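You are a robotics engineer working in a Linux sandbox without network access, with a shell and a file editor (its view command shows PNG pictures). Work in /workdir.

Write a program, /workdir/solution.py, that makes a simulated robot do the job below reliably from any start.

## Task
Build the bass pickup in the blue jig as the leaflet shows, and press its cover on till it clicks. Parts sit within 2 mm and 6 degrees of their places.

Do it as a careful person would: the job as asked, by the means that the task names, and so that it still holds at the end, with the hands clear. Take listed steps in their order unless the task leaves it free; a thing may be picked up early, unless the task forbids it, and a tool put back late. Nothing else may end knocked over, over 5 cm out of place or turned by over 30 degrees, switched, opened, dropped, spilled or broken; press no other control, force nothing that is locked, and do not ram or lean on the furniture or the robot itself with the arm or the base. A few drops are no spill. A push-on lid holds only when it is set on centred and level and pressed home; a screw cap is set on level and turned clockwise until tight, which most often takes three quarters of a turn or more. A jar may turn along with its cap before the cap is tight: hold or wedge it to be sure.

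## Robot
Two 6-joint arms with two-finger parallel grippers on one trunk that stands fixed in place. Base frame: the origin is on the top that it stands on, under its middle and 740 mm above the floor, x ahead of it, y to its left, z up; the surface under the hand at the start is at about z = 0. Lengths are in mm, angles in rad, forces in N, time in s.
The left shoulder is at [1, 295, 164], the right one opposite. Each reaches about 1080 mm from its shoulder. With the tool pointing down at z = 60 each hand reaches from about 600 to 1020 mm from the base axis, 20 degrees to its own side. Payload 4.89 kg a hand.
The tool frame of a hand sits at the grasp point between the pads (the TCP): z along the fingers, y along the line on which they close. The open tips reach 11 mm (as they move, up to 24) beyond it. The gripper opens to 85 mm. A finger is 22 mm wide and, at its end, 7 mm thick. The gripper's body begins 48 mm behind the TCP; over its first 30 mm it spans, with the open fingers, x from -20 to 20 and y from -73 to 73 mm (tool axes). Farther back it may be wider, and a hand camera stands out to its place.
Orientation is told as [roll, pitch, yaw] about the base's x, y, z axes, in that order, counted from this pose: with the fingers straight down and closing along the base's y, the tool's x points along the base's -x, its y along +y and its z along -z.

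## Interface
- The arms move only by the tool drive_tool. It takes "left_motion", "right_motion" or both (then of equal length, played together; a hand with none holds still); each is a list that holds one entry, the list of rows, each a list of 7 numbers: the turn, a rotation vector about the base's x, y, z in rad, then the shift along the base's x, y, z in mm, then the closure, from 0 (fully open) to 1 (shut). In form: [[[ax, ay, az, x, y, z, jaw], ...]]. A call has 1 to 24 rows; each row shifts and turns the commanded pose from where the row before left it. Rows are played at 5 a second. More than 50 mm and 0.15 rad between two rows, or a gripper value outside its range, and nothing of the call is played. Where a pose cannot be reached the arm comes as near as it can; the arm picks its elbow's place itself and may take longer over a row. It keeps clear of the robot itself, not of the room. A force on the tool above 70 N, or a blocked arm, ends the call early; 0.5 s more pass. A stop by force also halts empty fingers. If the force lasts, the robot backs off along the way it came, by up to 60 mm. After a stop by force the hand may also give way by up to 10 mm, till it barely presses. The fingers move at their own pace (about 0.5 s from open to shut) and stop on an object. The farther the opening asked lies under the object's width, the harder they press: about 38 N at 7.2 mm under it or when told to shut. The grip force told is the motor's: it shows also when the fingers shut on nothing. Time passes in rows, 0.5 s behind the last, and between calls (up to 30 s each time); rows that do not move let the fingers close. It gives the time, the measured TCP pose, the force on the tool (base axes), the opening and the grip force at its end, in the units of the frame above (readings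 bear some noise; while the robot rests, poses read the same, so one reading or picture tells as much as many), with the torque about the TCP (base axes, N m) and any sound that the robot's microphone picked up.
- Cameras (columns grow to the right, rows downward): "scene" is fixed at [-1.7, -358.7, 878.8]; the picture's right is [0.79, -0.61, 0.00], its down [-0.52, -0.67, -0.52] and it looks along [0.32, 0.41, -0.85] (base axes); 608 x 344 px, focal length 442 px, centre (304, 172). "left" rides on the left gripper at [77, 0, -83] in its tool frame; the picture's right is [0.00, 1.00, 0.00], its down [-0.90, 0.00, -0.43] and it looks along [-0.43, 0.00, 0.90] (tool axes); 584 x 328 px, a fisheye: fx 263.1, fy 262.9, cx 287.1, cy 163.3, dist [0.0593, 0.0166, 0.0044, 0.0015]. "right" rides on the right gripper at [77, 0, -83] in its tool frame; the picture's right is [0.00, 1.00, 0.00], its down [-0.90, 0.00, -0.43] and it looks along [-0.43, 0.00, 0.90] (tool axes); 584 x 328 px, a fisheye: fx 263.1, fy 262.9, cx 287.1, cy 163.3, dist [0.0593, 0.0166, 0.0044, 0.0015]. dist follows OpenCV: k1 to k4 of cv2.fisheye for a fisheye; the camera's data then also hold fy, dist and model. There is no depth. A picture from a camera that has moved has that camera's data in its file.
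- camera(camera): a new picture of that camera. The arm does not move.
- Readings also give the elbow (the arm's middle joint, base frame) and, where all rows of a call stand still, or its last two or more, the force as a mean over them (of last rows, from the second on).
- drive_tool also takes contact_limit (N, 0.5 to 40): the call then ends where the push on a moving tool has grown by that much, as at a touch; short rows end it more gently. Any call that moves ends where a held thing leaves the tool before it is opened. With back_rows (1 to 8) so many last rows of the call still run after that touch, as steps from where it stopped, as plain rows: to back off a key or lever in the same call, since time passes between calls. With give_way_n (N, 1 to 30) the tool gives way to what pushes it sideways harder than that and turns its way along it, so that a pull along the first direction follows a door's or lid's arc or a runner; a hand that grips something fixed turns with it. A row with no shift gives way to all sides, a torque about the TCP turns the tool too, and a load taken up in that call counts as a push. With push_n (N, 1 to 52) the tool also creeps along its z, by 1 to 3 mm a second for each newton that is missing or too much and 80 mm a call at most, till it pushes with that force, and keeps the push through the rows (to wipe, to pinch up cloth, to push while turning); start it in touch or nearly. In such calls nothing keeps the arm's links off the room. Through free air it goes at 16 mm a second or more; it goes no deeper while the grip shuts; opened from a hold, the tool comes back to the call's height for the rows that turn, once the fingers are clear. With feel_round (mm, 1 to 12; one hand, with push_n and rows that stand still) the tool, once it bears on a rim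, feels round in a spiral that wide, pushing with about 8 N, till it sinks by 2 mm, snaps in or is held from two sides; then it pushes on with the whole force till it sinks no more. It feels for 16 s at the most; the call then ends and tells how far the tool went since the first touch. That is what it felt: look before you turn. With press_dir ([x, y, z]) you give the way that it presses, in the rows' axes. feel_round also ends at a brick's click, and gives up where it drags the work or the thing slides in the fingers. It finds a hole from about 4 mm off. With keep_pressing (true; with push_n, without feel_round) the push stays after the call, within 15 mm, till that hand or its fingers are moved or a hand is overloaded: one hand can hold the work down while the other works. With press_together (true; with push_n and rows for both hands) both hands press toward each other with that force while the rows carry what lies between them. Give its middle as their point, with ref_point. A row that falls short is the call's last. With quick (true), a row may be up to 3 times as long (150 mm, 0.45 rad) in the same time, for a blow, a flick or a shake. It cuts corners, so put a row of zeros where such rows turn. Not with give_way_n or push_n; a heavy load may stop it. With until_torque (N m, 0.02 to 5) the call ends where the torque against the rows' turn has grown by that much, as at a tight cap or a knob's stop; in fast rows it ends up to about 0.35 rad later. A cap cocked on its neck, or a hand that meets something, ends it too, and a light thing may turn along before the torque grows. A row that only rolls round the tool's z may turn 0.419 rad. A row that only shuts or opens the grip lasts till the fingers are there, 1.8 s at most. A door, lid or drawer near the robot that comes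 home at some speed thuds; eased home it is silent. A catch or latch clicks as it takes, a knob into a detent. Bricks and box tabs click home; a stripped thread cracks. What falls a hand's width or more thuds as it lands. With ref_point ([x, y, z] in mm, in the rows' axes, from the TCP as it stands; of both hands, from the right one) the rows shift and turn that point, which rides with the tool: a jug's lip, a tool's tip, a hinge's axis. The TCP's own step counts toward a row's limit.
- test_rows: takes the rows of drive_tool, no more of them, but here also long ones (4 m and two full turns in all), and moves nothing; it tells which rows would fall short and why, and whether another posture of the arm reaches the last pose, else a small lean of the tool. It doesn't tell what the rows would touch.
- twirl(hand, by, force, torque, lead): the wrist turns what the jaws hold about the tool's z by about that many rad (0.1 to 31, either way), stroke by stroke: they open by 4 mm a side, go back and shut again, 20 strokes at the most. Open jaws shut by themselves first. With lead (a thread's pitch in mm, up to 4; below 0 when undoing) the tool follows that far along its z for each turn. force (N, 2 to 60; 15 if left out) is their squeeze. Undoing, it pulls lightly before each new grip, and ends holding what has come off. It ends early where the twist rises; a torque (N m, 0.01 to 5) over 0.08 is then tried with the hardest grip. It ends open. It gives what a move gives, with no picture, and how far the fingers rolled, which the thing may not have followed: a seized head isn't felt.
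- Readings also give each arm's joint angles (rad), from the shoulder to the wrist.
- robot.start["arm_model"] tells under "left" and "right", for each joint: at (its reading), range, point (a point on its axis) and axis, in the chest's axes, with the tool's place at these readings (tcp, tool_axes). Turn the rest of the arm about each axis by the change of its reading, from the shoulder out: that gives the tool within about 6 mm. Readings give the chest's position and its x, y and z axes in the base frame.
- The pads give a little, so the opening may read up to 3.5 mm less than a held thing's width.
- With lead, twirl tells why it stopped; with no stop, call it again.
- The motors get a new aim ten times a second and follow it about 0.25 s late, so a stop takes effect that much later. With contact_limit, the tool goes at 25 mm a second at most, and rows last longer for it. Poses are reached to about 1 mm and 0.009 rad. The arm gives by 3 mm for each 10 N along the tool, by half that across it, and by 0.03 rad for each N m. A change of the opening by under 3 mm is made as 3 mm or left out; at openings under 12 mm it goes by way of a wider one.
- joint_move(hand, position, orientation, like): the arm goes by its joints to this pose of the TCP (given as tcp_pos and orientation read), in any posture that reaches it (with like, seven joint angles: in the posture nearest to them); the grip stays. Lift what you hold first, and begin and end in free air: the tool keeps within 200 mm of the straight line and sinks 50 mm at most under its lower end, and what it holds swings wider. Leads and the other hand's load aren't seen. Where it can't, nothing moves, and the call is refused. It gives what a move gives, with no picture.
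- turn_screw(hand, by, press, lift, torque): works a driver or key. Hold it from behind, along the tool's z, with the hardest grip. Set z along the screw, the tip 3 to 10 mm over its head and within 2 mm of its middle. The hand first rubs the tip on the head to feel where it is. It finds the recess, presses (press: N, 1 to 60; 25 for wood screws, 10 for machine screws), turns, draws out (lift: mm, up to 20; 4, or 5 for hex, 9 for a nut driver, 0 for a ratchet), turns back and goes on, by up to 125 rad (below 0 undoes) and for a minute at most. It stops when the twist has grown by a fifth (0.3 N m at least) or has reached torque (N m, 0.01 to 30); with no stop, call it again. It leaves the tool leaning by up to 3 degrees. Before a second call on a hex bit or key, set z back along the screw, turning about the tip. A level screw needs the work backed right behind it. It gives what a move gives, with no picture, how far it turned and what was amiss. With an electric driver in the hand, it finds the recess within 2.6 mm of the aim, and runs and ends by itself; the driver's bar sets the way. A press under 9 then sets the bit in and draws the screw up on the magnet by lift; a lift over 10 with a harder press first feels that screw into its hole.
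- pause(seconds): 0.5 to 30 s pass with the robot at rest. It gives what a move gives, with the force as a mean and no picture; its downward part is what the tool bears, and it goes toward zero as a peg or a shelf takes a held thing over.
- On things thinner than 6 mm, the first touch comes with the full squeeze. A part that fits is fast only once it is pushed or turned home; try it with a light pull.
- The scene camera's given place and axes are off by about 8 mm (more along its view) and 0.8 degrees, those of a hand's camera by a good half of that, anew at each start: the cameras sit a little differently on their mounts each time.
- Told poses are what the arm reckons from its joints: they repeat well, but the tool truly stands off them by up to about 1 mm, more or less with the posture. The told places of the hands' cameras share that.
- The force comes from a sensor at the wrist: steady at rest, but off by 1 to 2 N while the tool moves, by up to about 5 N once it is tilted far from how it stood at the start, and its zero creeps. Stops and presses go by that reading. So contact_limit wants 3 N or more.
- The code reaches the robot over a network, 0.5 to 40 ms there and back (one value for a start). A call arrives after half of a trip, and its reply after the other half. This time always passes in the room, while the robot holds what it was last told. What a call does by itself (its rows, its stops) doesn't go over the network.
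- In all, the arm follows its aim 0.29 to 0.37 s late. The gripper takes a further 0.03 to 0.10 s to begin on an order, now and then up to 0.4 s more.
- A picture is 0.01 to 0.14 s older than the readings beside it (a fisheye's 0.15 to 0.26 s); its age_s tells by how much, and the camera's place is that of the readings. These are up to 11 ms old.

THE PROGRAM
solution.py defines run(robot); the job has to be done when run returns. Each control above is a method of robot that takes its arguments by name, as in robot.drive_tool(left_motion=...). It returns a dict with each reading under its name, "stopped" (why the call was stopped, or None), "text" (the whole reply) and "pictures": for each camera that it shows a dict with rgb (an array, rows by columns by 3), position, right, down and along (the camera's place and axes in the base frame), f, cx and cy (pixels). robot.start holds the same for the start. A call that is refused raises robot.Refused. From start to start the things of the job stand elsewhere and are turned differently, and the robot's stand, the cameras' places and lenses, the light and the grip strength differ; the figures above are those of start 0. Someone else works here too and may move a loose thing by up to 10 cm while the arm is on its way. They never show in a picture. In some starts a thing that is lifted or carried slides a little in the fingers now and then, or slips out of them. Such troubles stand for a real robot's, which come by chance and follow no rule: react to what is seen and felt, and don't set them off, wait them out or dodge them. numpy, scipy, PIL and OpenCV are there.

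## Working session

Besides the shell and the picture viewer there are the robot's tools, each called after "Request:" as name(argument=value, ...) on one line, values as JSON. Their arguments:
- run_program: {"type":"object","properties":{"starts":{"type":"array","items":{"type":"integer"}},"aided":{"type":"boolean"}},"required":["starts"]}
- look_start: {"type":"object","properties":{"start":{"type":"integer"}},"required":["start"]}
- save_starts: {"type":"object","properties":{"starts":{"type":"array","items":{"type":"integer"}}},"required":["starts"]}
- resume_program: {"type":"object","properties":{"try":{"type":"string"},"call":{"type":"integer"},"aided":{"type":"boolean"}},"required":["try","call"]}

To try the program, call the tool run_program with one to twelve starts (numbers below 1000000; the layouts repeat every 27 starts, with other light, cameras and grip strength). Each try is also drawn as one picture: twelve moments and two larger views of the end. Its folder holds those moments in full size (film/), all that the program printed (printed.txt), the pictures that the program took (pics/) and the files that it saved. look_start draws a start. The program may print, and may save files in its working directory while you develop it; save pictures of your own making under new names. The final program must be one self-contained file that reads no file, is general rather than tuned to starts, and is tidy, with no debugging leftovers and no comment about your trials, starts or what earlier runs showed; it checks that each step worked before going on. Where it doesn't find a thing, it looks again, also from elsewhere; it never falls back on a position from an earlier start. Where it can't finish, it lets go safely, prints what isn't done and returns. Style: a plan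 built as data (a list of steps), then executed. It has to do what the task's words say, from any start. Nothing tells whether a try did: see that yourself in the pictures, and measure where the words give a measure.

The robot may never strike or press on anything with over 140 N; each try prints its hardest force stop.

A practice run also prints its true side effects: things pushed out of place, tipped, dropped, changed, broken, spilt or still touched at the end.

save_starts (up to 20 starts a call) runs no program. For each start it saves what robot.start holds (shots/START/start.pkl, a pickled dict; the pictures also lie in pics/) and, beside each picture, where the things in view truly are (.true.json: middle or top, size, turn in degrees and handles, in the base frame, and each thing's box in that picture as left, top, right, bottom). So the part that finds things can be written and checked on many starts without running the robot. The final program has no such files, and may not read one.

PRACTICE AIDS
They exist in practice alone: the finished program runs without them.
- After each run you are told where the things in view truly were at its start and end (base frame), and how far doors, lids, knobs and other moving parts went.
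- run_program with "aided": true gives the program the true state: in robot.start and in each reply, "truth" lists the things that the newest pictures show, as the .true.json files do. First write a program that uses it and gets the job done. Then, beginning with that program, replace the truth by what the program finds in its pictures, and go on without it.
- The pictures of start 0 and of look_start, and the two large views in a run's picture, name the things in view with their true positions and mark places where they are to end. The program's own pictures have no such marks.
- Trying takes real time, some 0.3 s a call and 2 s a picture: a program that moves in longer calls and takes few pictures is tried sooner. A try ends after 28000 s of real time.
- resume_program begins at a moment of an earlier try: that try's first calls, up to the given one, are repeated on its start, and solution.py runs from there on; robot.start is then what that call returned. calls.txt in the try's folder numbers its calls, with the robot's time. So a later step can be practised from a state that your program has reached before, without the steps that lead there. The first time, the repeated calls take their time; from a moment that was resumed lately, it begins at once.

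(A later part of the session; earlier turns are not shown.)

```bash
        """The picture as it would look from straight above, and where it tells anything."""
        points = self.points(z)
        coarse = points[::4, ::4]
        clear = view.shows(coarse.reshape(-1, 3), things).reshape(coarse.shape[:2])
        clear = np.kron(ndimage.binary_erosion(clear, border_value=1), np.ones((4, 4), bool))
        return view.sample(view.project(points), how=cv2.INTER_CUBIC).clip(0, 255), clear[:len(self.xs), :len(self.ys)]

    def stamp(self, points, values, size):
        """A square kernel with values put at level offsets from its middle."""
        half = int(size / self.cell) + 2
        kernel = np.zeros((2 * half + 1, 2 * half + 1), np.float32)
        cells = np.round(points[:, :2] / self.cell).astype(int) + half
        np.add.at(kernel, tuple(cells.T), values)
        return kernel

    def peaks(self, merit, least, apart, most):
        """The cells of the highest separate peaks."""
        tops = (merit == ndimage.maximum_filter(merit, 2 * int(apart / self.cell) + 1)) & (merit > least)
        return sorted(zip(*np.nonzero(tops)), key=lambda cell: -merit[cell])[:most]


def slide(image, kernel):
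    return cv2.filter2D(image, -1, kernel, borderType=cv2.BORDER_CONSTANT)


def match_outline(shape, view, chart, foot, most):
    """The likeliest level frames of a shape in one picture, by its top edges."""
    top = np.bincount(np.round(shape.edges[:, 2]).astype(int)).argmax()
    edges = shape.edges[abs(shape.edges[:, 2] - top) < 1]
    image, clear = chart.lay(view, foot + top)
    doubled = edge_map(image, 1.0) * clear[..., None]
    size, yaws, merits = norm(edges[:, :2], axis=1).max(), np.arange(0, np.pi, 0.06), []
    for yaw in yaws:
        points = apply(frame(yaw=yaw), edges[:, :3])
        turn = 2 * (np.arctan2(edges[:, 4], edges[:, 3]) + yaw)
        merits.append(slide(doubled[..., 0], chart.stamp(points, np.cos(turn) / len(edges), size))
                      - slide(doubled[..., 1], chart.stamp(points, np.sin(turn) / len(edges), size)))
    merit, best = np.max(merits, 0), np.argmax(merits, 0)
    return [(merit[i, j], frame(chart.xs[i], chart.ys[j], foot, yaw=yaws[best[i, j]]))
            for i, j in chart.peaks(merit, 0.2, 10, most)]


def find_trays(views):
    """The bench's frame, roughly, from where the pictures show two wooden trays; else None."""
    chart = Chart((380, 0), (330, 750), 5)
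    wood, seen = 0, 0
    for view in views:
        image, clear = chart.lay(view, TRAY_TOP)
        red, green, blue = np.moveaxis(np.log(image + 5), 2, 0)
        warm = red - blue - np.percentile((red - blue)[clear], 35) if clear.any() else red * 0
        wood = wood + clear * ((warm > 0.35) & (green - blue > 0.45 * (red - blue)))
        seen = seen + clear
    vote = (np.minimum(1.5 * wood / np.maximum(seen, 1), 1) - 0.3 * (seen > 0)).astype(np.float32)
    grid = Chart((0, 0), (160, 315), 5).points(TRAY_TOP - 1).reshape(-1, 3)
    gap = gaps(grid, [Thing(TRAYS, np.eye(4))])
    values = np.where(gap < 0, 1.0, np.where(gap < 25, -1.0, 0.0)) / (gap < 0).sum()
    merit = slide(vote, chart.stamp(grid, values, 320))
    merit[chart.xs < 220] = 0
    for i, j in chart.peaks(merit, 0.25, 100, 1):
        return frame(chart.xs[i], chart.ys[j])
    return None


E
cat > src/3_motion.py <<'E'
# ---------------------------------------------------------------- moving the arms

JAW_SPAN = 85.0
ELBOW_MOST = 2.70       # folded farther, an arm meets its own shoulder
UNSEEN_TOP = 42.0       # loose parts that were not noticed stay below this


class Arm:
    """One arm: its joints, its camera, where it was last told to be and what it holds."""

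    def __init__(self, name, start):
        self.name = name
        model = start["arm_model"][name]
        chest = frame(*start["chest position"])
        chest[:3, :3] = np.array(start["chest axes"]).T
        joints = [k for k, axis in enumerate(model["axis"]) if any(axis)]
        self.rest, self.range = np.array(model["at"])[joints], np.array(model["range"])[joints]
        self.range[2, 1] = min(self.range[2, 1], ELBOW_MOST + 0.05)
        self.points = apply(chest, np.array(model["point"])[joints])
        self.axes = unit(np.array(model["axis"])[joints]) @ chest[:3, :3].T
        self.rest_hand = frame(*model["tcp"])
        self.rest_hand[:3, :3] = Rotation.from_matrix(np.array(model["tool_axes"]).T * [-1, 1, -1]).as_matrix()
        self.rest_hand = chest @ self.rest_hand
        self.aim = np.r_[start[name + "_tcp_pos"], start[name + "_orientation"]]
        self.opening = JAW_SPAN
        self.camera = inv(frame(*self.aim)) @ camera_frame(start["pictures"][name])
        self.mount, self.calibrated, self.parked = np.eye(4), False, False
        self.held, self.grip = None, np.eye(4)

    def forward(self, angles):
        """The joints' points and axes, and the hand's frame."""
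        turns = Rotation.from_rotvec(self.axes * (angles - self.rest)[:, None]).as_matrix()
        turn, offset, points, axes = np.eye(3), np.zeros(3), [], []
        for point, axis, own in zip(self.points, self.axes, turns):
            points.append(turn @ point + offset)
            axes.append(turn @ axis)
            turn = turn @ own
            offset = points[-1] - turn @ point
        hand = np.eye(4)
        hand[:3, :3], hand[:3, 3] = turn, offset
        return np.array(points), np.array(axes), hand @ self.rest_hand

    def solve(self, pose):
        """The joint angles for a pose, with its yaw taken as it is wound; None if out of range."""
        goal, angles = frame(*pose), self.rest.copy()
        wrist, rest_wrist = (spot(hand, (0, 0, 240)) - self.points[0] for hand in (goal, self.rest_hand))
        swing = wrap(np.arctan2(wrist[1], wrist[0]) - np.arctan2(rest_wrist[1], rest_wrist[0]))
        angles[0] += swing * self.axes[0, 2]
        angles[-1] += (pose[5] - yaw_of(self.rest_hand) - swing) * self.axes[-1, 2]
        for _ in range(25):
            points, axes, hand = self.forward(angles)
            turn = Rotation.from_matrix(goal[:3, :3] @ hand[:3, :3].T).as_rotvec()
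            error = np.r_[goal[:3, 3] - hand[:3, 3], 200 * turn]
            if norm(error) < 1:
                return angles if self.leeway(angles) > 0.05 else None
            rows = np.hstack([np.cross(axes, hand[:3, 3] - points), 200 * axes]).T
            change = np.linalg.solve(rows.T @ rows + 100 * np.eye(6), rows.T @ error)
            angles = angles + change / max(1, abs(change).max() / 0.4)
        return None

    def leeway(self, angles):
        """How far the joints are from their ends, and the elbow and wrist from lying straight."""
        return min((angles - self.range[:, 0]).min(), (self.range[:, 1] - angles).min(),
                   angles[2] - 0.3, abs(np.sin(angles[4])) - 0.25)

    def links(self, angles):
        """Points along the forearm and the wrist, which are some 60 mm thick round them."""
        points, axes, hand = self.forward(angles)
        elbow, first, second, third = points[2:]
        chain = [elbow, first, second, second + axes[4] * ((third - second) @ axes[4]), spot(hand, (0, 0, 190))]
        return np.vstack([np.linspace(a, b, 6) for a, b in zip(chain, chain[1:])])

    def skin(self, opening):
        """Points on the hand and on what it holds, in the hand's frame."""
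        boxes = hand_boxes(opening)
        points = [skin(boxes[:2], 4), skin(boxes[2:], 9)]
        if self.held:
            points.append(apply(self.grip, skin(self.held.shape.boxes, 8)))
        return np.vstack(points)


def between(first, second, step, turn):
    """Poses from the first (left out) to the second, no farther apart than a step and a turn."""
    change = second - first
    count = max(1, int(np.ceil(max(norm(change[:3]) / step, abs(change[3:]).sum() / turn))))
    return [first + change * k / count for k in range(1, count + 1)]


def rows_through(poses, opening):
    rows = []
    for first, second in zip(poses, poses[1:]):
        turn = Rotation.from_euler("xyz", second[3:]) * Rotation.from_euler("xyz", first[3:]).inv()
        turn = turn.as_rotvec() * (abs(second[3:] - first[3:]).max() > 1e-9)
        rows.append([*map(float, turn), *map(float, second[:3] - first[:3]), 1 - float(opening) / JAW_SPAN])
    return rows


class Rig:
    """The robot, and the room as far as it is known: plans ways through it and drives them."""

    def __init__(self, robot):
        self.robot, self.reading = robot, robot.start
        self.arms = {name: Arm(name, robot.start) for name in ("right", "left")}
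        self.bench = None
        self.room = [Thing(BENCH_TOP, np.eye(4)), Thing(TRUNK, np.eye(4))]
        self.loose = []
        self.sounds = []

    def set_bench(self, place):
        self.bench = Thing(TRAYS, place)
        self.room[2:5] = self.bench, Thing(FURNITURE, place), Thing(LEAFLET, place @ LEAFLET_FRAME)

    def obstacles(self, *but):
        held = [arm.held for arm in self.arms.values()]
        return [thing for thing in self.room + self.loose if thing not in but and thing not in held]

    def pose(self, arm):
        told = frame(*self.reading[arm.name + "_tcp_pos"], *self.reading[arm.name + "_orientation"])
        return pose_of(told, arm.aim[5])

    def force(self, arm):
        return np.array(self.reading[arm.name + "_contact_force"])

    def width(self, arm):
        return self.reading[arm.name + "_width"]

    def drive(self, arm, *goals, step=45.0, turn=0.14, opening=None, settle=0, **options):
        """Go straight from goal to goal. Tells whether the way was gone to its end."""
        arm.opening = arm.opening if opening is None else float(np.clip(opening, 0, JAW_SPAN))
        arm.parked = False
        poses = [arm.aim]
        for goal in goals:
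            poses += between(poses[-1], np.array(goal, float), step, turn)
        poses += [poses[-1]] * settle
        while len(poses) > 1:
            part, poses = poses[:25], poses[24:]
            self.reading = self.robot.drive_tool(**{arm.name + "_motion": [rows_through(part, arm.opening)]},
                                                 **options)
            self.sounds += [text for text in self.reading["text"].splitlines() if "click" in text]
            reached, stopped = self.pose(arm), self.reading["stopped"] or ""
            if "row's line" in stopped:
                dense = np.vstack([np.linspace(a, b, 200) for a, b in zip(part, part[1:])])
                arm.aim = dense[norm((dense - reached) * [1, 1, 1, 50, 50, 50], axis=1).argmin()]
                return False
            if stopped or "out of reach" in self.reading["text"]:
                arm.aim = reached
                return False
            arm.aim = part[-1].copy()
            if norm(self.force(arm)) < 2:
                arm.aim[:3] += 0.2 * (reached - part[-1])[:3]
        return True

    def set_opening(self, arm, opening):
        self.drive(arm, arm.aim, opening=opening)

    def look(self, arm):
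        picture = self.robot.camera(camera=arm.name)["pictures"][arm.name]
        return View(picture, arm, self.width(arm))

    def clearance(self, points, poses, things):
        return gaps(np.vstack([apply(frame(*pose), points) for pose in poses]), things).min()

    def reaches(self, arm, pose):
        """Whether the joints allow a pose with the forearm and wrist clear of the room."""
        angles = arm.solve(pose)
        return angles is not None and gaps(arm.links(angles), self.room, 80.0).min() > 68

    def allowed(self, arm, poses):
        """Whether the robot itself finds every pose of a way in reach."""
        rows = rows_through([arm.aim] + list(poses), arm.opening)
        try:
            return "short" not in self.robot.test_rows(**{arm.name + "_motion": [rows]})["text"]
        except self.robot.Refused:
            return False

    def route(self, arm, goal, opening, then=()):
        """A free way to a goal: up, across (if need be by the middle of the bench) and down."""
        if not all(self.reaches(arm, pose) for pose in (goal, *then)):
            return None
        points, things = arm.skin(max(opening, self.width(arm))), self.obstacles()
        middle = (arm.aim + goal) / 2
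        hub = np.r_[self.bench.position[0] + 10, middle[1], 0, 0, 0, middle[5]]
        for height, vias in itertools.product((0, 95, 130, 170, 215), ([], [hub])):
            ends = [np.r_[pose[:2], max(pose[2], height), pose[3:]] for pose in (arm.aim, goal)]
            level = ends[:1] + [raised(via, (ends[0][2] + ends[1][2]) / 2) for via in vias] + ends[1:]
            across = [pose for a, b in zip(level, level[1:]) for pose in between(a, b, 25, 0.2)]
            lowest = min(apply(frame(*pose), points)[:, 2].min() for pose in ends + across)
            if lowest < UNSEEN_TOP or self.clearance(points, across, things) < 10:
                continue
            if not all(self.reaches(arm, pose) for pose in across[::2]):
                continue
            way = [pose for pose, before in zip(level + [goal], [arm.aim] + level) if norm(pose - before) > 1e-6]
            poses = [arm.aim] + way + list(then)
            if self.allowed(arm, [pose for a, b in zip(poses, poses[1:]) for pose in between(a, b, 200, 0.7)] or [goal]):
                return way or [goal]
        return None

    def travel(self, arm, goal, opening=None, then=()):
        """Go to a goal by a free way, if there is one that also allows the poses after it."""
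        opening = arm.opening if opening is None else opening
        self.park(next(other for other in self.arms.values() if other is not arm))
        way = self.route(arm, goal, self.width(arm) if arm.held else opening, then)
        if way is None:
            return False
        if not self.drive(arm, *way, opening=opening, step=35 if arm.held else 48, settle=2):
            raise Trouble(f"the {arm.name} arm was stopped on its way")
        return True

    def park(self, arm):
        """Lift an arm high up before its own shoulder, where the other one can pass under it."""
        if arm.parked:
            return
        base = arm.points[0]
        goal = np.array([base[0] + 255, base[1] - 135 * np.sign(base[1]), 500, 0, 0, 0])
        here = arm.aim
        low = np.r_[here[:2], max(here[2], 215), here[3:]]
        near = np.r_[goal[:2], low[2], goal[3:]]
        if not self.drive(arm, low, near, goal):
            raise Trouble(f"the {arm.name} arm could not be parked")
        arm.parked = True

    def windings(self, arm, place):
        """The poses of a hand's frame, one for each way to wind the wrist to it."""
        pose = pose_of(place)
        return [pose + [0, 0, 0, 0, 0, turns * 2 * np.pi] for turns in (-1, 0, 1)
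                if abs(pose[5] + turns * 2 * np.pi) < 4.7]

    def look_at(self, arm, point, distance, yaw=0.0, pitch=0.25, opening=JAW_SPAN, free_yaw=True):
        """A picture with the point in the free part of it, taken as nearly as asked as the room
        allows; None if it allows nothing."""
        turns = np.arange(-4, 5) * np.pi / 4 if free_yaw else [0]
        choices = sorted(itertools.product(turns, (0, -0.25, 0.3, -0.55, 0.6), (1, 1.25, 1.6)),
                         key=lambda c: 0.5 * abs(c[0]) + 2 * abs(c[1]) + 2.5 * (c[2] - 1))
        points = arm.skin(opening)
        for turn, lean, farther in choices:
            place = frame(*point, pitch=pitch + lean, yaw=yaw + turn)
            place = place @ frame(*(-arm.camera[:3, 3] - distance * farther * np.array([0.247, 0, -0.969])))
            for pose in sorted(self.windings(arm, place), key=lambda p: abs(p[5] - arm.aim[5])):
                if self.clearance(points, [pose], self.obstacles()) > 12 and self.travel(arm, pose, opening):
                    return self.look(arm)
        return None


E
cat > t_trays.py <<'E'
import pickle,json
exec(''.join(open(f'src/{f}').read() for f in ('1_shapes.py','2_vision.py','3_motion.py')))
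import time
for s in range(27):
    d=pickle.load(open(f'shots/{s}/start.pkl','rb')); arms={n:Arm(n,d) for n in('left','right')}
    V=[View(d['pictures']['scene'])]+[View(d['pictures'][n],arms[n]) for n in arms]
    m=min([t['centre'] for c in('scene','left','right') for t in json.load(open(f'shots/{s}/pics/000_{c}.true.json'))['things'] if 'magnet' in t['name']])
    t=time.time(); b=find_trays(V); print(s,None if b is None else b[:2,3]-[m[0]+100,m[1]-205],end=' ')
print(time.time()-t)
a=arms['right']; print(a.camera.round(3)); t=time.time()
for p in ([290.3,10.9,55.6,0,0,0],[173,-412,35,0,.8,.07],[173,-412,35,0,.55,.07],[215,340,40,0,0,1.57],[215,340,40,0,0,-1.57],[215,340,40,0,0,4.0]): print(a.solve(np.array(p)))
print(time.time()-t, len(a.skin(20)))
E
python3 t_trays.py
```

```text
0 [5. 5.] 1 [-5.  0.] 2 [0. 0.] 3 [-10.  -5.] 4 [-15.   0.] 5 [-5.  5.] 6 [-10.   5.] 7 [10.  5.] 8 [-5. 10.] 9 [-10. -30.] 10 [-5.  0.] 11 [ 0. 10.] 12 [ 0. 10.] 13 [ 5. 25.] 14 [ 7. 15.] 15 [-5.  0.] 16 [-20.   0.] 17 [-5.  0.] 18 [5. 0.] 19 [-5.  0.] 20 [10. -5.] 21 [ 5. 15.] 22 [ -5. -10.] 23 [-15.   0.] 24 [  0. -20.] 25 [0. 5.] 26 [-5.  0.] 0.024563074111938477
[[ 2.0000e-03  9.0300e-01  4.3000e-01 -7.6867e+01]
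 [ 1.0000e+00 -1.0000e-03 -2.0000e-03  1.4000e-01]
 [-1.0000e-03  4.3000e-01 -9.0300e-01  8.3647e+01]
 [ 0.0000e+00  0.0000e+00  0.0000e+00  1.0000e+00]]
[0.80185055 0.22708612 2.14031481 2.36742653 1.57082247 0.80190905]
[-0.41587167 -0.12848971  2.62967849  1.76264912  1.91241712 -0.3525394 ]
None
[ 1.19580391  0.82156213  1.2013589   2.02295866  1.57082112 -0.37413719]
[1.19577965 0.82163261 1.20122783 2.02290374 1.57082406 2.76583855]
[ 1.19576801  0.82160574  1.20127794  2.02292532  1.57082554 -2.80417309]
0.00481104850769043 2028
```

```bash
cd /workdir; ls; wc -l src/*; cat src/1_shapes.py
```

```text
base.py
cam0.py
dump.py
jigfit.pkl
jigfit2.pkl
jigfit3.pkl
m1.py
m2.py
m3.py
meas.py
mont.py
pics
runs
shots
solution.py
src
start0
t_trays.py
v
  287 src/1_shapes.py
  319 src/2_vision.py
  243 src/3_motion.py
  849 total
"""Build the bass pickup in its blue jig, in the order of the leaflet, and click its cover on.

Parts are found by fitting their drawings to the edges in the hand cameras' pictures. PLAN, at the
end of this file, lists the steps; each is carried out and checked before the next one begins.

Lengths are in mm and angles in rad. A frame is a 4 x 4 matrix; a pose is the six numbers x, y, z,
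roll, pitch, yaw. A part's frame lies in the middle of its underside, x along it and z up. A hand's
frame lies at the TCP with z up the fingers, y along their closing line and the camera toward -x.
"""
import itertools
from collections import namedtuple
from dataclasses import dataclass

import cv2
import numpy as np
from numpy.linalg import inv, norm
from scipy import ndimage
from scipy.spatial.transform import Rotation


class Trouble(Exception):
    """Something did not work out; the step that met it may look again and retry."""


# ---------------------------------------------------------------- frames

def frame(x=0.0, y=0.0, z=0.0, roll=0.0, pitch=0.0, yaw=0.0):
    result = np.eye(4)
    result[:3, :3] = Rotation.from_euler("xyz", [roll, pitch, yaw]).as_matrix()
    result[:3, 3] = x, y, z
    return result


def wrap(angle, period=2 * np.pi):
    return (angle + period / 2) % period - period / 2


def pose_of(matrix, near_yaw=0.0):
    roll, pitch, yaw = Rotation.from_matrix(matrix[:3, :3]).as_euler("xyz")
    return np.r_[matrix[:3, 3], roll, pitch, near_yaw + wrap(yaw - near_yaw)]


def yaw_of(matrix):
    return np.arctan2(matrix[1, 0], matrix[0, 0])


def tilt_of(matrix):
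    return np.arccos(np.clip(matrix[2, 2], -1, 1))


def apply(matrix, points):
    """Points (n, 3) carried by one frame or by a stack of frames."""
    return np.asarray(points, float) @ np.swapaxes(matrix[..., :3, :3], -1, -2) + matrix[..., None, :3, 3]


def spot(matrix, point):
    return apply(matrix, [point])[0]


def nudge(step):
    """The frame (or stack of frames) of a shift and a rotation vector."""
    step = np.asarray(step, float)
    result = np.zeros(step.shape[:-1] + (4, 4))
    result[..., :3, :3] = Rotation.from_rotvec(step[..., 3:]).as_matrix()
    result[..., :3, 3] = step[..., :3]
    result[..., 3, 3] = 1
    return result


def step_between(first, second):
    """The shift and rotation vector that lead from one frame to another, in the first one's axes."""
    change = inv(first) @ second
    return np.r_[change[:3, 3], Rotation.from_matrix(change[:3, :3]).as_rotvec()]


def unit(vectors):
    return vectors / (norm(vectors, axis=-1, keepdims=True) + 1e-12)


def raised(pose, by):
    return pose + [0, 0, by, 0, 0, 0]


# ---------------------------------------------------------------- drawings of the things

TRAY_TOP, RACK_TOP, BLOCK_TOP = 8.0, 12.5, 15.0
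PAD_TOP, PLATE_THICK, SPACER_THICK, COIL_THICK, COVER_HIGH = 26.0, 1.6, 6.0, 13.0, 22.0
PIN_X, PIN_TOP, ROW_Y, POLE_PITCH = 51.0, 20.5, 12.5, 18.0
POLE_RADIUS, POLE_LONG, POLE_BEVEL = 4.75, 19.0, 0.7
POLE_XS = POLE_PITCH * np.arange(-2, 3)
SIDES = (-1, 1)


def box(x, y, z):
    """A box from its three spans, each a pair of ends or half a width."""
    return np.array([(-span, span) if np.isscalar(span) else sorted(span) for span in (x, y, z)], float).T


def line(start, end, spacing=2.5, trim=1.5):
    """Samples of a straight edge: rows of a point and the edge's direction."""
    start, end = np.array(start, float), np.array(end, float)
    length = norm(end - start)
    along = (end - start) / length
    steps = np.linspace(trim, length - trim, max(2, round(length / spacing)))
    return np.hstack([start + steps[:, None] * along, np.tile(along, (len(steps), 1))])


def rim(solid, z, spacing=2.5, trim=1.5):
    (x0, y0, _), (x1, y1, _) = solid
    corners = [(x0, y0, z), (x1, y0, z), (x1, y1, z), (x0, y1, z)]
    return np.vstack([line(corners[k - 1], corners[k], spacing, trim) for k in range(4)])


def ring(x, y, z, radius, count, arc=(0, 2 * np.pi)):
    turn = arc[0] + (np.arange(count) + 0.5) * (arc[1] - arc[0]) / count
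    return np.c_[x + radius * np.cos(turn), y + radius * np.sin(turn), np.full(count, z),
                 -np.sin(turn), np.cos(turn), np.zeros(count)]


@dataclass(eq=False)
class Shape:
    name: str
    boxes: list             # what it fills, to tell what it hides and what would touch it
    edges: list = ()        # samples of the edges that show in a picture
    face: list = ()         # lines on its top that show its own colour
    round: bool = False     # a cylinder about z, whose edges are drawn as seen from +x and above

    def __post_init__(self):
        self.boxes = np.array(self.boxes)
        self.edges = np.vstack(self.edges) if len(self.edges) else np.zeros((0, 6))
        self.face = np.vstack(self.face)[:, :3] if len(self.face) else np.zeros((0, 3))
        self.low, self.high = self.boxes[:, 0].min(0), self.boxes[:, 1].max(0)


def draw_jig():
    base, pad = box(85, 50, (0, 20)), box(50.2, 18.9, (20, PAD_TOP))
    boxes, edges = [base, pad], [rim(base, 20, 3.5, 3), rim(base, 0, 5, 3), rim(pad, PAD_TOP, 4)]
    for end in SIDES:
        boxes.append(box((63.5 * end, 68.2 * end), 34.9, (20, 32)))
        edges += [line((63.5 * end, -30.2, z), (63.5 * end, 30.2, z)) for z in (20, 32)]
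        edges.append(line((68.2 * end, -34.9, 32), (68.2 * end, 34.9, 32), 4))
        for side in SIDES:
            boxes.append(box((40.6 * end, 63.5 * end), (30.2 * side, 34.9 * side), (20, 32)))
            edges += [line((40.6 * end, y * side, z), (63.5 * end, y * side, z), 3)
                      for y in (30.2, 34.9) for z in (20, 32)]
    return Shape("jig", boxes, edges, [rim(box(77, 43, 0), 20, 12)])


def draw_plate():
    sheet = box(62, 29, (0, PLATE_THICK))
    pins = [box(PIN_X * end + np.array([-1.3, 1.3]), ROW_Y * side + np.array([-1.3, 1.3]), (0, PIN_TOP))
            for end in SIDES for side in SIDES]
    return Shape("baseplate", [sheet] + pins, [rim(sheet, PLATE_THICK, 2, 3)],
                 [rim(box(42, y, 0), PLATE_THICK, 8) for y in (8, 22)])


def draw_spacer():
    top = SPACER_THICK
    whole, slot = box(57, 12, (0, top)), box(44.6, 6.5, (0, top))
    boxes = [box(57, (6.5 * side, 12 * side), (0, top)) for side in SIDES]
    boxes += [box((44.6 * end, 57 * end), 12, (0, top)) for end in SIDES]
    edges = [rim(whole, top), rim(whole, 0, 4), rim(slot, top), rim(slot, 0, 4)]
    edges += [ring(PIN_X * end, 0, top, 1.85, 10) for end in SIDES]
    return Shape("spacer", boxes, edges, [rim(box(47, 9.2, 0), top, 5)])


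def draw_magnet():
    bar = box(44, 6, (0, SPACER_THICK))
    return Shape("magnet", [bar], [rim(bar, SPACER_THICK, 1.7), rim(bar, 0, 4)],
                 [rim(box(40, 2, 0), SPACER_THICK, 5)])


def draw_coil():
    top = COIL_THICK
    whole = box(57, 12, (0, top))
    edges = [rim(whole, top)] + [ring(x, 0, top, 4.96, 16) for x in POLE_XS]
    edges += [ring(PIN_X * end, 0, top, 1.66, 8) for end in SIDES]
    return Shape("coil", [whole], edges, [rim(box(46, 8.5, 0), top, 5)])


def draw_cover():
    whole = box(61.2, 28.3, (0, COVER_HIGH))
    edges = [rim(whole, COVER_HIGH), rim(whole, 0, 4)]
    edges += [ring(x, ROW_Y * side, COVER_HIGH, 5.6, 12) for x in POLE_XS for side in SIDES]
    return Shape("cover", [whole], edges, [rim(box(50, y, 0), COVER_HIGH, 8) for y in (2, 23)])


def draw_pole():
    """Unlike the other parts, a pole piece has its frame in its very middle."""
    half, radius, bevel = POLE_LONG / 2, POLE_RADIUS, POLE_BEVEL
    edges = [ring(0, 0, half - bevel / 2, radius - bevel / 2, 20),
             ring(0, 0, bevel / 2 - half, radius - bevel / 2, 8, (-1.3, 1.3))]
    edges += [line((0, radius * side, -half), (0, radius * side, half), 2.2, 2) for side in SIDES]
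    return Shape("pole piece", [box(radius, radius, half)], edges, [ring(0, 0, half, 2, 6)], round=True)


def draw_trays():
    """Both trays, in the bench's frame: midway between them, x away from the robot."""
    trays = [box(135, (120 * side, 290 * side), (-1, TRAY_TOP)) for side in SIDES]
    rack = box((-122, -48), (-284, -126), (0, RACK_TOP))
    edges = [rim(tray, z, 6, 4) for tray in trays for z in (0, TRAY_TOP)]
    edges += [rim(rack, z, 6, 4) for z in (TRAY_TOP, RACK_TOP)]
    edges += [ring(x, -205 + 32 * k, RACK_TOP, 5.0, 12) for x in (-105, -65) for k in range(-2, 3)]
    return Shape("trays", trays + [rack], edges)


JIG, PLATE, SPACER, MAGNET = draw_jig(), draw_plate(), draw_spacer(), draw_magnet()
COIL, COVER, POLE, TRAYS = draw_coil(), draw_cover(), draw_pole(), draw_trays()

# What stands round the trays, in the bench's frame: the wall, its shelf, the cabinet, the leaflet.
FURNITURE = Shape("furniture", [box((385, 500), 1200, (0, 1200)), box((140, 500), 1200, (545, 640)),
                                box((-600, 115), (-1200, -690), (0, 290))])
LEAFLET = Shape("leaflet", [box((0, 200), 214, (0, 320))])
LEAFLET_FRAME = frame(x=132, pitch=0.5)
BENCH_TOP = Shape("bench", [box(2000, 2000, (-50, 0))])
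TRUNK = Shape("trunk", [box((-100, 80), 50, (0, 135))])


@dataclass(eq=False)
class Thing:
    shape: Shape
    frame: np.ndarray

    @property
    def position(self):
        return self.frame[:3, 3]


def tip_reach(opening):
    """How far the finger tips stand beyond the TCP."""
    return np.interp(opening, [17, 25, 34, 51, 68, 85], [24.4, 24.2, 23.4, 20.9, 16.8, 11.0])


def finger_boxes(opening):
    half, tip = opening / 2, -tip_reach(opening)
    sections = [(11, (half, half + 7.2), (tip, tip + 38)),
                (8, (half + 7, half + 11), (tip + 10, tip + 38)),
                (8, (half + 7, half + 16), (tip + 24, tip + 38)),
                (20, (max(half - 10, 0), half + 24), (tip + 38, tip + 52)),
                (20, (0, half + 36), (tip + 52, 60))]
    return [box(x, np.array(y) * side, z) for x, y, z in sections for side in SIDES]


def hand_boxes(opening):
    body = [box(20, 64 + opening / 9, (48, 90)), box(40, 42, (78, 150)), box((-104, -40), 24, (70, 120))]
    return finger_boxes(opening) + body


def skin(boxes, spacing):
    """Points spread over the faces of boxes."""
    points = []
    for low, high in boxes:
        ticks = [np.linspace(a, b, int(np.ceil((b - a) / spacing)) + 1) for a, b in zip(low, high)]
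        grid = np.stack(np.meshgrid(*ticks), -1).reshape(-1, 3)
        points.append(grid[((grid == low) | (grid == high)).any(1)])
    return np.vstack(points)


def gaps(points, things, limit=30.0):
    """For each point the distance to the nearest thing, below zero inside one, `limit` at most."""
    result = np.full(len(points), limit)
    for thing in things:
        local = apply(inv(thing.frame), points)
        near = np.flatnonzero(((local > thing.shape.low - limit) & (local < thing.shape.high + limit)).all(1))
        if len(near):
            low, high = thing.shape.boxes[:, 0], thing.shape.boxes[:, 1]
            out = np.maximum(low - local[near, None], local[near, None] - high)
            distance = norm(np.maximum(out, 0), axis=2) + np.minimum(out.max(2), 0)
            result[near] = np.minimum(result[near], distance.min(1))
    return result


def hidden(points, eye, things):
    """Which points lie behind one of the things, seen from the eye."""
    result = np.zeros(len(points), bool)
    for thing in things:
        back = inv(thing.frame)
        start = apply(back, points)[:, None]
        way = spot(back, eye) - start
        way[abs(way) < 1e-9] = 1e-9
        first = (thing.shape.boxes[:, 0] + 0.2 - start) / way
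        second = (thing.shape.boxes[:, 1] - 0.2 - start) / way
        enter, leave = np.minimum(first, second).max(2), np.maximum(first, second).min(2)
        result |= ((enter < leave) & (leave > 0) & (enter < 1)).any(1)
    return result
```

```bash
cd /workdir; cat src/2_vision.py
```

```text
# ---------------------------------------------------------------- pictures

def camera_frame(picture):
    result = np.eye(4)
    axes = np.array([picture["right"], picture["down"], picture["along"]], float).T
    result[:3, :3] = Rotation.from_matrix(axes).as_matrix()
    result[:3, 3] = picture["position"]
    return result


class View:
    """A picture with its lens, its place and the hand that shows in it."""

    def __init__(self, picture, arm=None, opening=85.0):
        self.rgb = np.asarray(picture["rgb"], np.float32)
        self.focal = np.array([picture["f"], picture.get("fy", picture["f"])])
        self.centre = np.array([picture["cx"], picture["cy"]])
        self.bend = np.array(picture["dist"]) if picture.get("model") == "fisheye" else None
        self.told, self.arm, self.fingers = camera_frame(picture), arm, []
        self.slack = np.eye(4)
        self.edge_maps = {}
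        if arm is not None:
            self.hand = self.told @ inv(arm.camera)
            grown = np.array(finger_boxes(opening)) + np.array([-1.0, 1.0])[:, None] * [1.2, 0.3, 1.2]
            self.fingers = [Thing(Shape("fingers", grown), self.hand)]

    @property
    def frame(self):
        return self.told if self.arm is None else self.told @ self.arm.mount @ self.slack

    @property
    def eye(self):
        return self.frame[:3, 3]

    def project(self, points):
        place = self.frame
        local = (points - place[:3, 3]) @ place[:3, :3]
        aside = np.hypot(local[..., 0], local[..., 1]) + 1e-9
        angle = np.arctan2(aside, local[..., 2])
        if self.bend is None:
            radius = np.tan(np.minimum(angle, 1.4))
        else:
            radius = angle * (1 + angle ** 2 * np.polyval(self.bend[::-1], angle ** 2))
        return local[..., :2] * (radius / aside)[..., None] * self.focal + self.centre

    def inside(self, pixels, border=4):
        size = np.array(self.rgb.shape[1::-1])
        within = ((pixels > border) & (pixels < size - 1 - border)).all(-1)
        return within if self.bend is None else within & (norm(pixels - self.centre, axis=-1) < 300)

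    def shows(self, points, things=()):
        return self.inside(self.project(points)) & ~hidden(points, self.eye, [*things, *self.fingers])

    def sample(self, pixels, image=None, how=cv2.INTER_LINEAR):
        """The picture's values at a table of pixels."""
        return cv2.remap(self.rgb if image is None else image, pixels.astype(np.float32), None, how,
                         borderMode=cv2.BORDER_REPLICATE)

    def edge_map(self, blur):
        if blur not in self.edge_maps:
            self.edge_maps[blur] = edge_map(self.rgb, blur)
        return self.edge_maps[blur]


def edge_map(rgb, blur):
    """For each pixel an edge's doubled direction, of length 1 for a clear edge and 0 for none."""
    image = cv2.GaussianBlur(np.log(rgb + 25), (0, 0), 0.8)
    across, down = (cv2.Sobel(image, -1, dx, 1 - dx, scale=1 / 8) for dx in (1, 0))
    doubled = np.dstack([(across ** 2 - down ** 2).sum(2), 2 * (across * down).sum(2)])
    doubled /= norm(doubled, axis=2, keepdims=True) + 0.035 ** 2
    return cv2.GaussianBlur(doubled, (0, 0), blur) if blur else doubled


def facing(shape, frames, eye):
    """The frames of a round shape turned about its axis, and end for end, to face the eye."""
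    if not shape.round:
        return frames
    toward = eye - frames[..., :3, 3]
    axis = frames[..., :3, 2] * np.sign((frames[..., :3, 2] * toward).sum(-1, keepdims=True))
    side = unit(np.cross(axis, toward))
    result = frames.copy()
    result[..., :3, :3] = np.stack([np.cross(side, axis), side, axis], -1)
    return result


def trace(view, frames, edges):
    """Edge samples as points in space, as pixels and as unit normals in the picture."""
    points = apply(frames, edges[:, :3])
    pixels = view.project(points)
    along = unit(view.project(apply(frames, edges[:, :3] + 0.1 * edges[:, 3:])) - pixels)
    return points, pixels, along[..., ::-1] * [-1, 1]


def visible_edges(thing, view, others):
    place = facing(thing.shape, thing.frame, view.eye)
    screens = [other for other in others if other is not thing] + ([] if thing.shape.round else [thing])
    return thing.shape.edges[view.shows(apply(place, thing.shape.edges[:, :3]), screens)], place


def find_edges(view, pixels, normals, reach):
    """How far along each normal the picture's edge lies, and how clear it is (0 to 1)."""
    offsets = np.arange(-reach - 1, reach + 1.01, 0.25)
    along = normals[:, ::-1] * [-1, 1]
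    profile = np.mean([view.sample((pixels + side * along)[:, None] + normals[:, None] * offsets[:, None],
                                   how=cv2.INTER_CUBIC) for side in (-1.2, 0, 1.2)], 0)
    slope, offsets = norm(profile[:, 6:] - profile[:, :-6], axis=2) / 1.5, offsets[3:-3]
    peaks = (slope[:, 1:-1] >= slope[:, :-2]) & (slope[:, 1:-1] > slope[:, 2:])
    merit = peaks * slope[:, 1:-1] * np.exp(-0.5 * (offsets[1:-1] / reach) ** 2)
    best, rows = merit.argmax(1) + 1, np.arange(len(pixels))
    before, top, after = (slope[rows, best + k] for k in (-1, 0, 1))
    fine = np.clip(0.5 * (before - after) / np.minimum(before - 2 * top + after, -1e-6), -1, 1)
    level = top / (norm(profile[rows, best + 3], axis=1) + 60)
    return offsets[best] + 0.25 * fine, np.clip((level - 0.015) / 0.035, 0, 1) * (merit.max(1) > 0)


def crowded(pixels, normals, all_pixels, all_normals):
    """Which samples have a parallel edge so near that the two blur into one."""
    apart = all_pixels[None] - pixels[:, None]
    across = abs((apart * normals[:, None]).sum(2))
    parallel = abs(normals @ all_normals.T) > 0.96
    return (parallel & (across > 0.5) & (across < 2.4) & (norm(apart, axis=2) < 7)).any(1)


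def measure(group, view, others, reach):
    """Compare the drawings of things with a picture: points, their misses in pixels, weights and
    the change of each miss with a shift of its point."""
    traced = []
    for thing in group:
        edges, place = visible_edges(thing, view, [*group, *others])
        traced.append(trace(view, place, edges))
    points, pixels, normals = (np.vstack(column) for column in zip(*traced))
    if not len(points):
        return points, np.zeros(0), np.zeros(0), points
    miss, weight = find_edges(view, pixels, normals, reach)
    weight = weight * np.where(crowded(pixels, normals, pixels, normals), 0.3, 1)
    slopes = np.stack([((view.project(points + 0.01 * axis) - pixels) * normals).sum(1) / 0.01
                       for axis in np.eye(3)], 1)
    return points, miss, weight, slopes


def levers(place, points, slopes):
    """How the misses change as the points are nudged in the axes of a frame."""
    return np.hstack([slopes @ place[:3, :3], np.cross(points - place[:3, 3], slopes) @ place[:3, :3]])


def trust(miss, weight, reach):
    return weight / (1 + (miss / max(0.4, reach / 4)) ** 2)


def fit(group, views, spread, others=(), reaches=(2.5, 2, 1.5, 1.25, 1.25), expected=None):
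    """Move things, as one piece, onto the edges in the pictures. `spread` tells how far the first
    may lie from where it is expected, along and about its own axes."""
    lead = group[0]
    expected = lead.frame if expected is None else expected
    stiffness = 1 / np.array(spread, float) ** 2
    for reach in reaches:
        matrix, vector = np.diag(stiffness), stiffness * step_between(lead.frame, expected)
        for view in views:
            points, miss, weight, slopes = measure(group, view, others, reach)
            rows = levers(lead.frame, points, slopes)
            weighted = rows.T * trust(miss, weight, reach)
            matrix, vector = matrix + weighted @ rows, vector + weighted @ miss
        shift(group, lead.frame @ nudge(np.linalg.solve(matrix, vector)))


def shift(group, new_frame):
    """Put the first thing of a group at a new frame and take the others along."""
    change = new_frame @ inv(group[0].frame)
    for thing in group:
        thing.frame = change @ thing.frame


def agreement(thing, views, others=()):
    """The share of a thing's visible edges that the pictures bear out."""
    found = count = 0
    for view in views:
        edges, place = visible_edges(thing, view, others)
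        if len(edges):
            _, pixels, normals = trace(view, place, edges)
            miss, weight = find_edges(view, pixels, normals, 1.5)
            parallel = edge_support(view, pixels[None], normals[None], 0)[0] > 0.1
            found += ((abs(miss) < 1.0) * np.minimum(2 * weight, 1) * parallel).sum()
            count += len(edges)
    return found / max(count, 0.25 * len(thing.shape.edges))


def edge_support(view, pixels, normals, blur):
    doubled = view.sample(pixels, view.edge_map(blur))
    return (doubled[..., 0] * (normals[..., 0] ** 2 - normals[..., 1] ** 2)
            + doubled[..., 1] * 2 * normals[..., 0] * normals[..., 1])


def support(thing, frames, views, others, blur, most=120):
    """For each of many frames near a thing's own, how well its edges would lie on the pictures'."""
    total = np.zeros(len(frames))
    for view in views:
        edges, _ = visible_edges(thing, view, others)
        if len(edges):
            picked = edges[np.linspace(0, len(edges) - 1, min(most, len(edges))).astype(int)]
            _, pixels, normals = trace(view, facing(thing.shape, frames, view.eye), picked)
            total += edge_support(view, pixels, normals, blur).mean(1) * len(edges)
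    return total


def home_in(thing, views, spread, others=(), rounds=4, tries=700):
    """Search round a thing's frame, ever more narrowly, for the one that the pictures support best."""
    random = np.random.default_rng(0)
    spread = np.array(spread, float)
    middle, scatter = np.zeros(6), np.diag(spread ** 2)
    for blur in np.geomspace(2.0, 0.7, rounds).round(1):
        steps = random.multivariate_normal(middle, scatter, tries)
        steps[0] = middle
        merit = support(thing, thing.frame @ nudge(steps), views, others, blur)
        best = steps[np.argsort(-merit)[:tries // 35]]
        middle = best[0]
        scatter = (best - middle).T @ (best - middle) / len(best) + np.diag((0.04 * spread) ** 2)
    thing.frame = thing.frame @ nudge(middle)


def calibrate(arm, views, group, others):
    """Find how the camera truly sits on its mount, from views of things that lie level."""
    lead = group[0]
    stiffness = 1 / np.r_[[8, 8, 8, 0.02, 0.02, 0.02], [20, 20, 0.01, 1e-5, 1e-5, 0.1],
                          np.tile([0.3, 0.3, 0.3, 0.0012, 0.0012, 0.0012], len(views))] ** 2
    for reach in (16, 12, 10, 8, 6, 5, 4, 3, 2.5, 2, 1.5, 1.5, 1.25, 1.25):
        state = np.concatenate([step_between(np.eye(4), arm.mount), np.zeros(6)]
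                               + [step_between(np.eye(4), view.slack) for view in views])
        matrix, vector = np.diag(stiffness), -stiffness * state
        for k, view in enumerate(views):
            points, miss, weight, slopes = measure(group, view, others, reach)
            rows = np.zeros((len(points), len(state)))
            rows[:, :6] = -levers(view.frame, points, slopes)
            rows[:, 6:12] = levers(lead.frame, points, slopes)
            if reach <= 4:
                rows[:, 12 + 6 * k:18 + 6 * k] = rows[:, :6]
            weighted = rows.T * trust(miss, weight, reach)
            matrix, vector = matrix + weighted @ rows, vector + weighted @ miss
        steps = nudge(np.linalg.solve(matrix, vector).reshape(-1, 6))
        arm.mount = arm.mount @ steps[0]
        shift(group, lead.frame @ steps[1])
        for view, step in zip(views, steps[2:]):
            view.slack = view.slack @ step


class Chart:
    """A level grid, onto which pictures are laid to search them at a true scale."""

    def __init__(self, middle, half, cell):
        self.xs, self.ys = (np.arange(-h, h + cell / 2, cell) + m for m, h in zip(middle, half))
        self.cell = cell

    def points(self, z):
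        x, y = np.meshgrid(self.xs, self.ys, indexing="ij")
        return np.dstack([x, y, np.full(x.shape, float(z))])

    def lay(self, view, z, things=()):
        """The picture as it would look from straight above, and where it tells anything."""
        points = self.points(z)
        coarse = points[::4, ::4]
        clear = view.shows(coarse.reshape(-1, 3), things).reshape(coarse.shape[:2])
        clear = np.kron(ndimage.binary_erosion(clear, border_value=1), np.ones((4, 4), bool))
        return view.sample(view.project(points), how=cv2.INTER_CUBIC).clip(0, 255), clear[:len(self.xs), :len(self.ys)]

    def stamp(self, points, values, size):
        """A square kernel with values put at level offsets from its middle."""
        half = int(size / self.cell) + 2
        kernel = np.zeros((2 * half + 1, 2 * half + 1), np.float32)
        cells = np.round(points[:, :2] / self.cell).astype(int) + half
        np.add.at(kernel, tuple(cells.T), values)
        return kernel

    def peaks(self, merit, least, apart, most):
        """The cells of the highest separate peaks."""
        tops = (merit == ndimage.maximum_filter(merit, 2 * int(apart / self.cell) + 1)) & (merit > least)
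        return sorted(zip(*np.nonzero(tops)), key=lambda cell: -merit[cell])[:most]


def slide(image, kernel):
    return cv2.filter2D(image, -1, kernel, borderType=cv2.BORDER_CONSTANT)


def match_outline(shape, view, chart, foot, most):
    """The likeliest level frames of a shape in one picture, by its top edges."""
    top = np.bincount(np.round(shape.edges[:, 2]).astype(int)).argmax()
    edges = shape.edges[abs(shape.edges[:, 2] - top) < 1]
    image, clear = chart.lay(view, foot + top)
    doubled = edge_map(image, 1.0) * clear[..., None]
    size, yaws, merits = norm(edges[:, :2], axis=1).max(), np.arange(0, np.pi, 0.06), []
    for yaw in yaws:
        points = apply(frame(yaw=yaw), edges[:, :3])
        turn = 2 * (np.arctan2(edges[:, 4], edges[:, 3]) + yaw)
        merits.append(slide(doubled[..., 0], chart.stamp(points, np.cos(turn) / len(edges), size))
                      - slide(doubled[..., 1], chart.stamp(points, np.sin(turn) / len(edges), size)))
    merit, best = np.max(merits, 0), np.argmax(merits, 0)
    return [(merit[i, j], frame(chart.xs[i], chart.ys[j], foot, yaw=yaws[best[i, j]]))
            for i, j in chart.peaks(merit, 0.2, 10, most)]


def find_trays(views):
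    """The bench's frame, roughly, from where the pictures show two wooden trays; else None."""
    chart = Chart((380, 0), (330, 750), 5)
    wood, seen = 0, 0
    for view in views:
        image, clear = chart.lay(view, TRAY_TOP)
        red, green, blue = np.moveaxis(np.log(image + 5), 2, 0)
        warm = red - blue - np.percentile((red - blue)[clear], 35) if clear.any() else red * 0
        wood = wood + clear * ((warm > 0.35) & (green - blue > 0.45 * (red - blue)))
        seen = seen + clear
    vote = (np.minimum(1.5 * wood / np.maximum(seen, 1), 1) - 0.3 * (seen > 0)).astype(np.float32)
    grid = Chart((0, 0), (160, 315), 5).points(TRAY_TOP - 1).reshape(-1, 3)
    gap = gaps(grid, [Thing(TRAYS, np.eye(4))])
    values = np.where(gap < 0, 1.0, np.where(gap < 25, -1.0, 0.0)) / (gap < 0).sum()
    merit = slide(vote, chart.stamp(grid, values, 320))
    merit[chart.xs < 220] = 0
    for i, j in chart.peaks(merit, 0.25, 100, 1):
        return frame(chart.xs[i], chart.ys[j])
    return None
```

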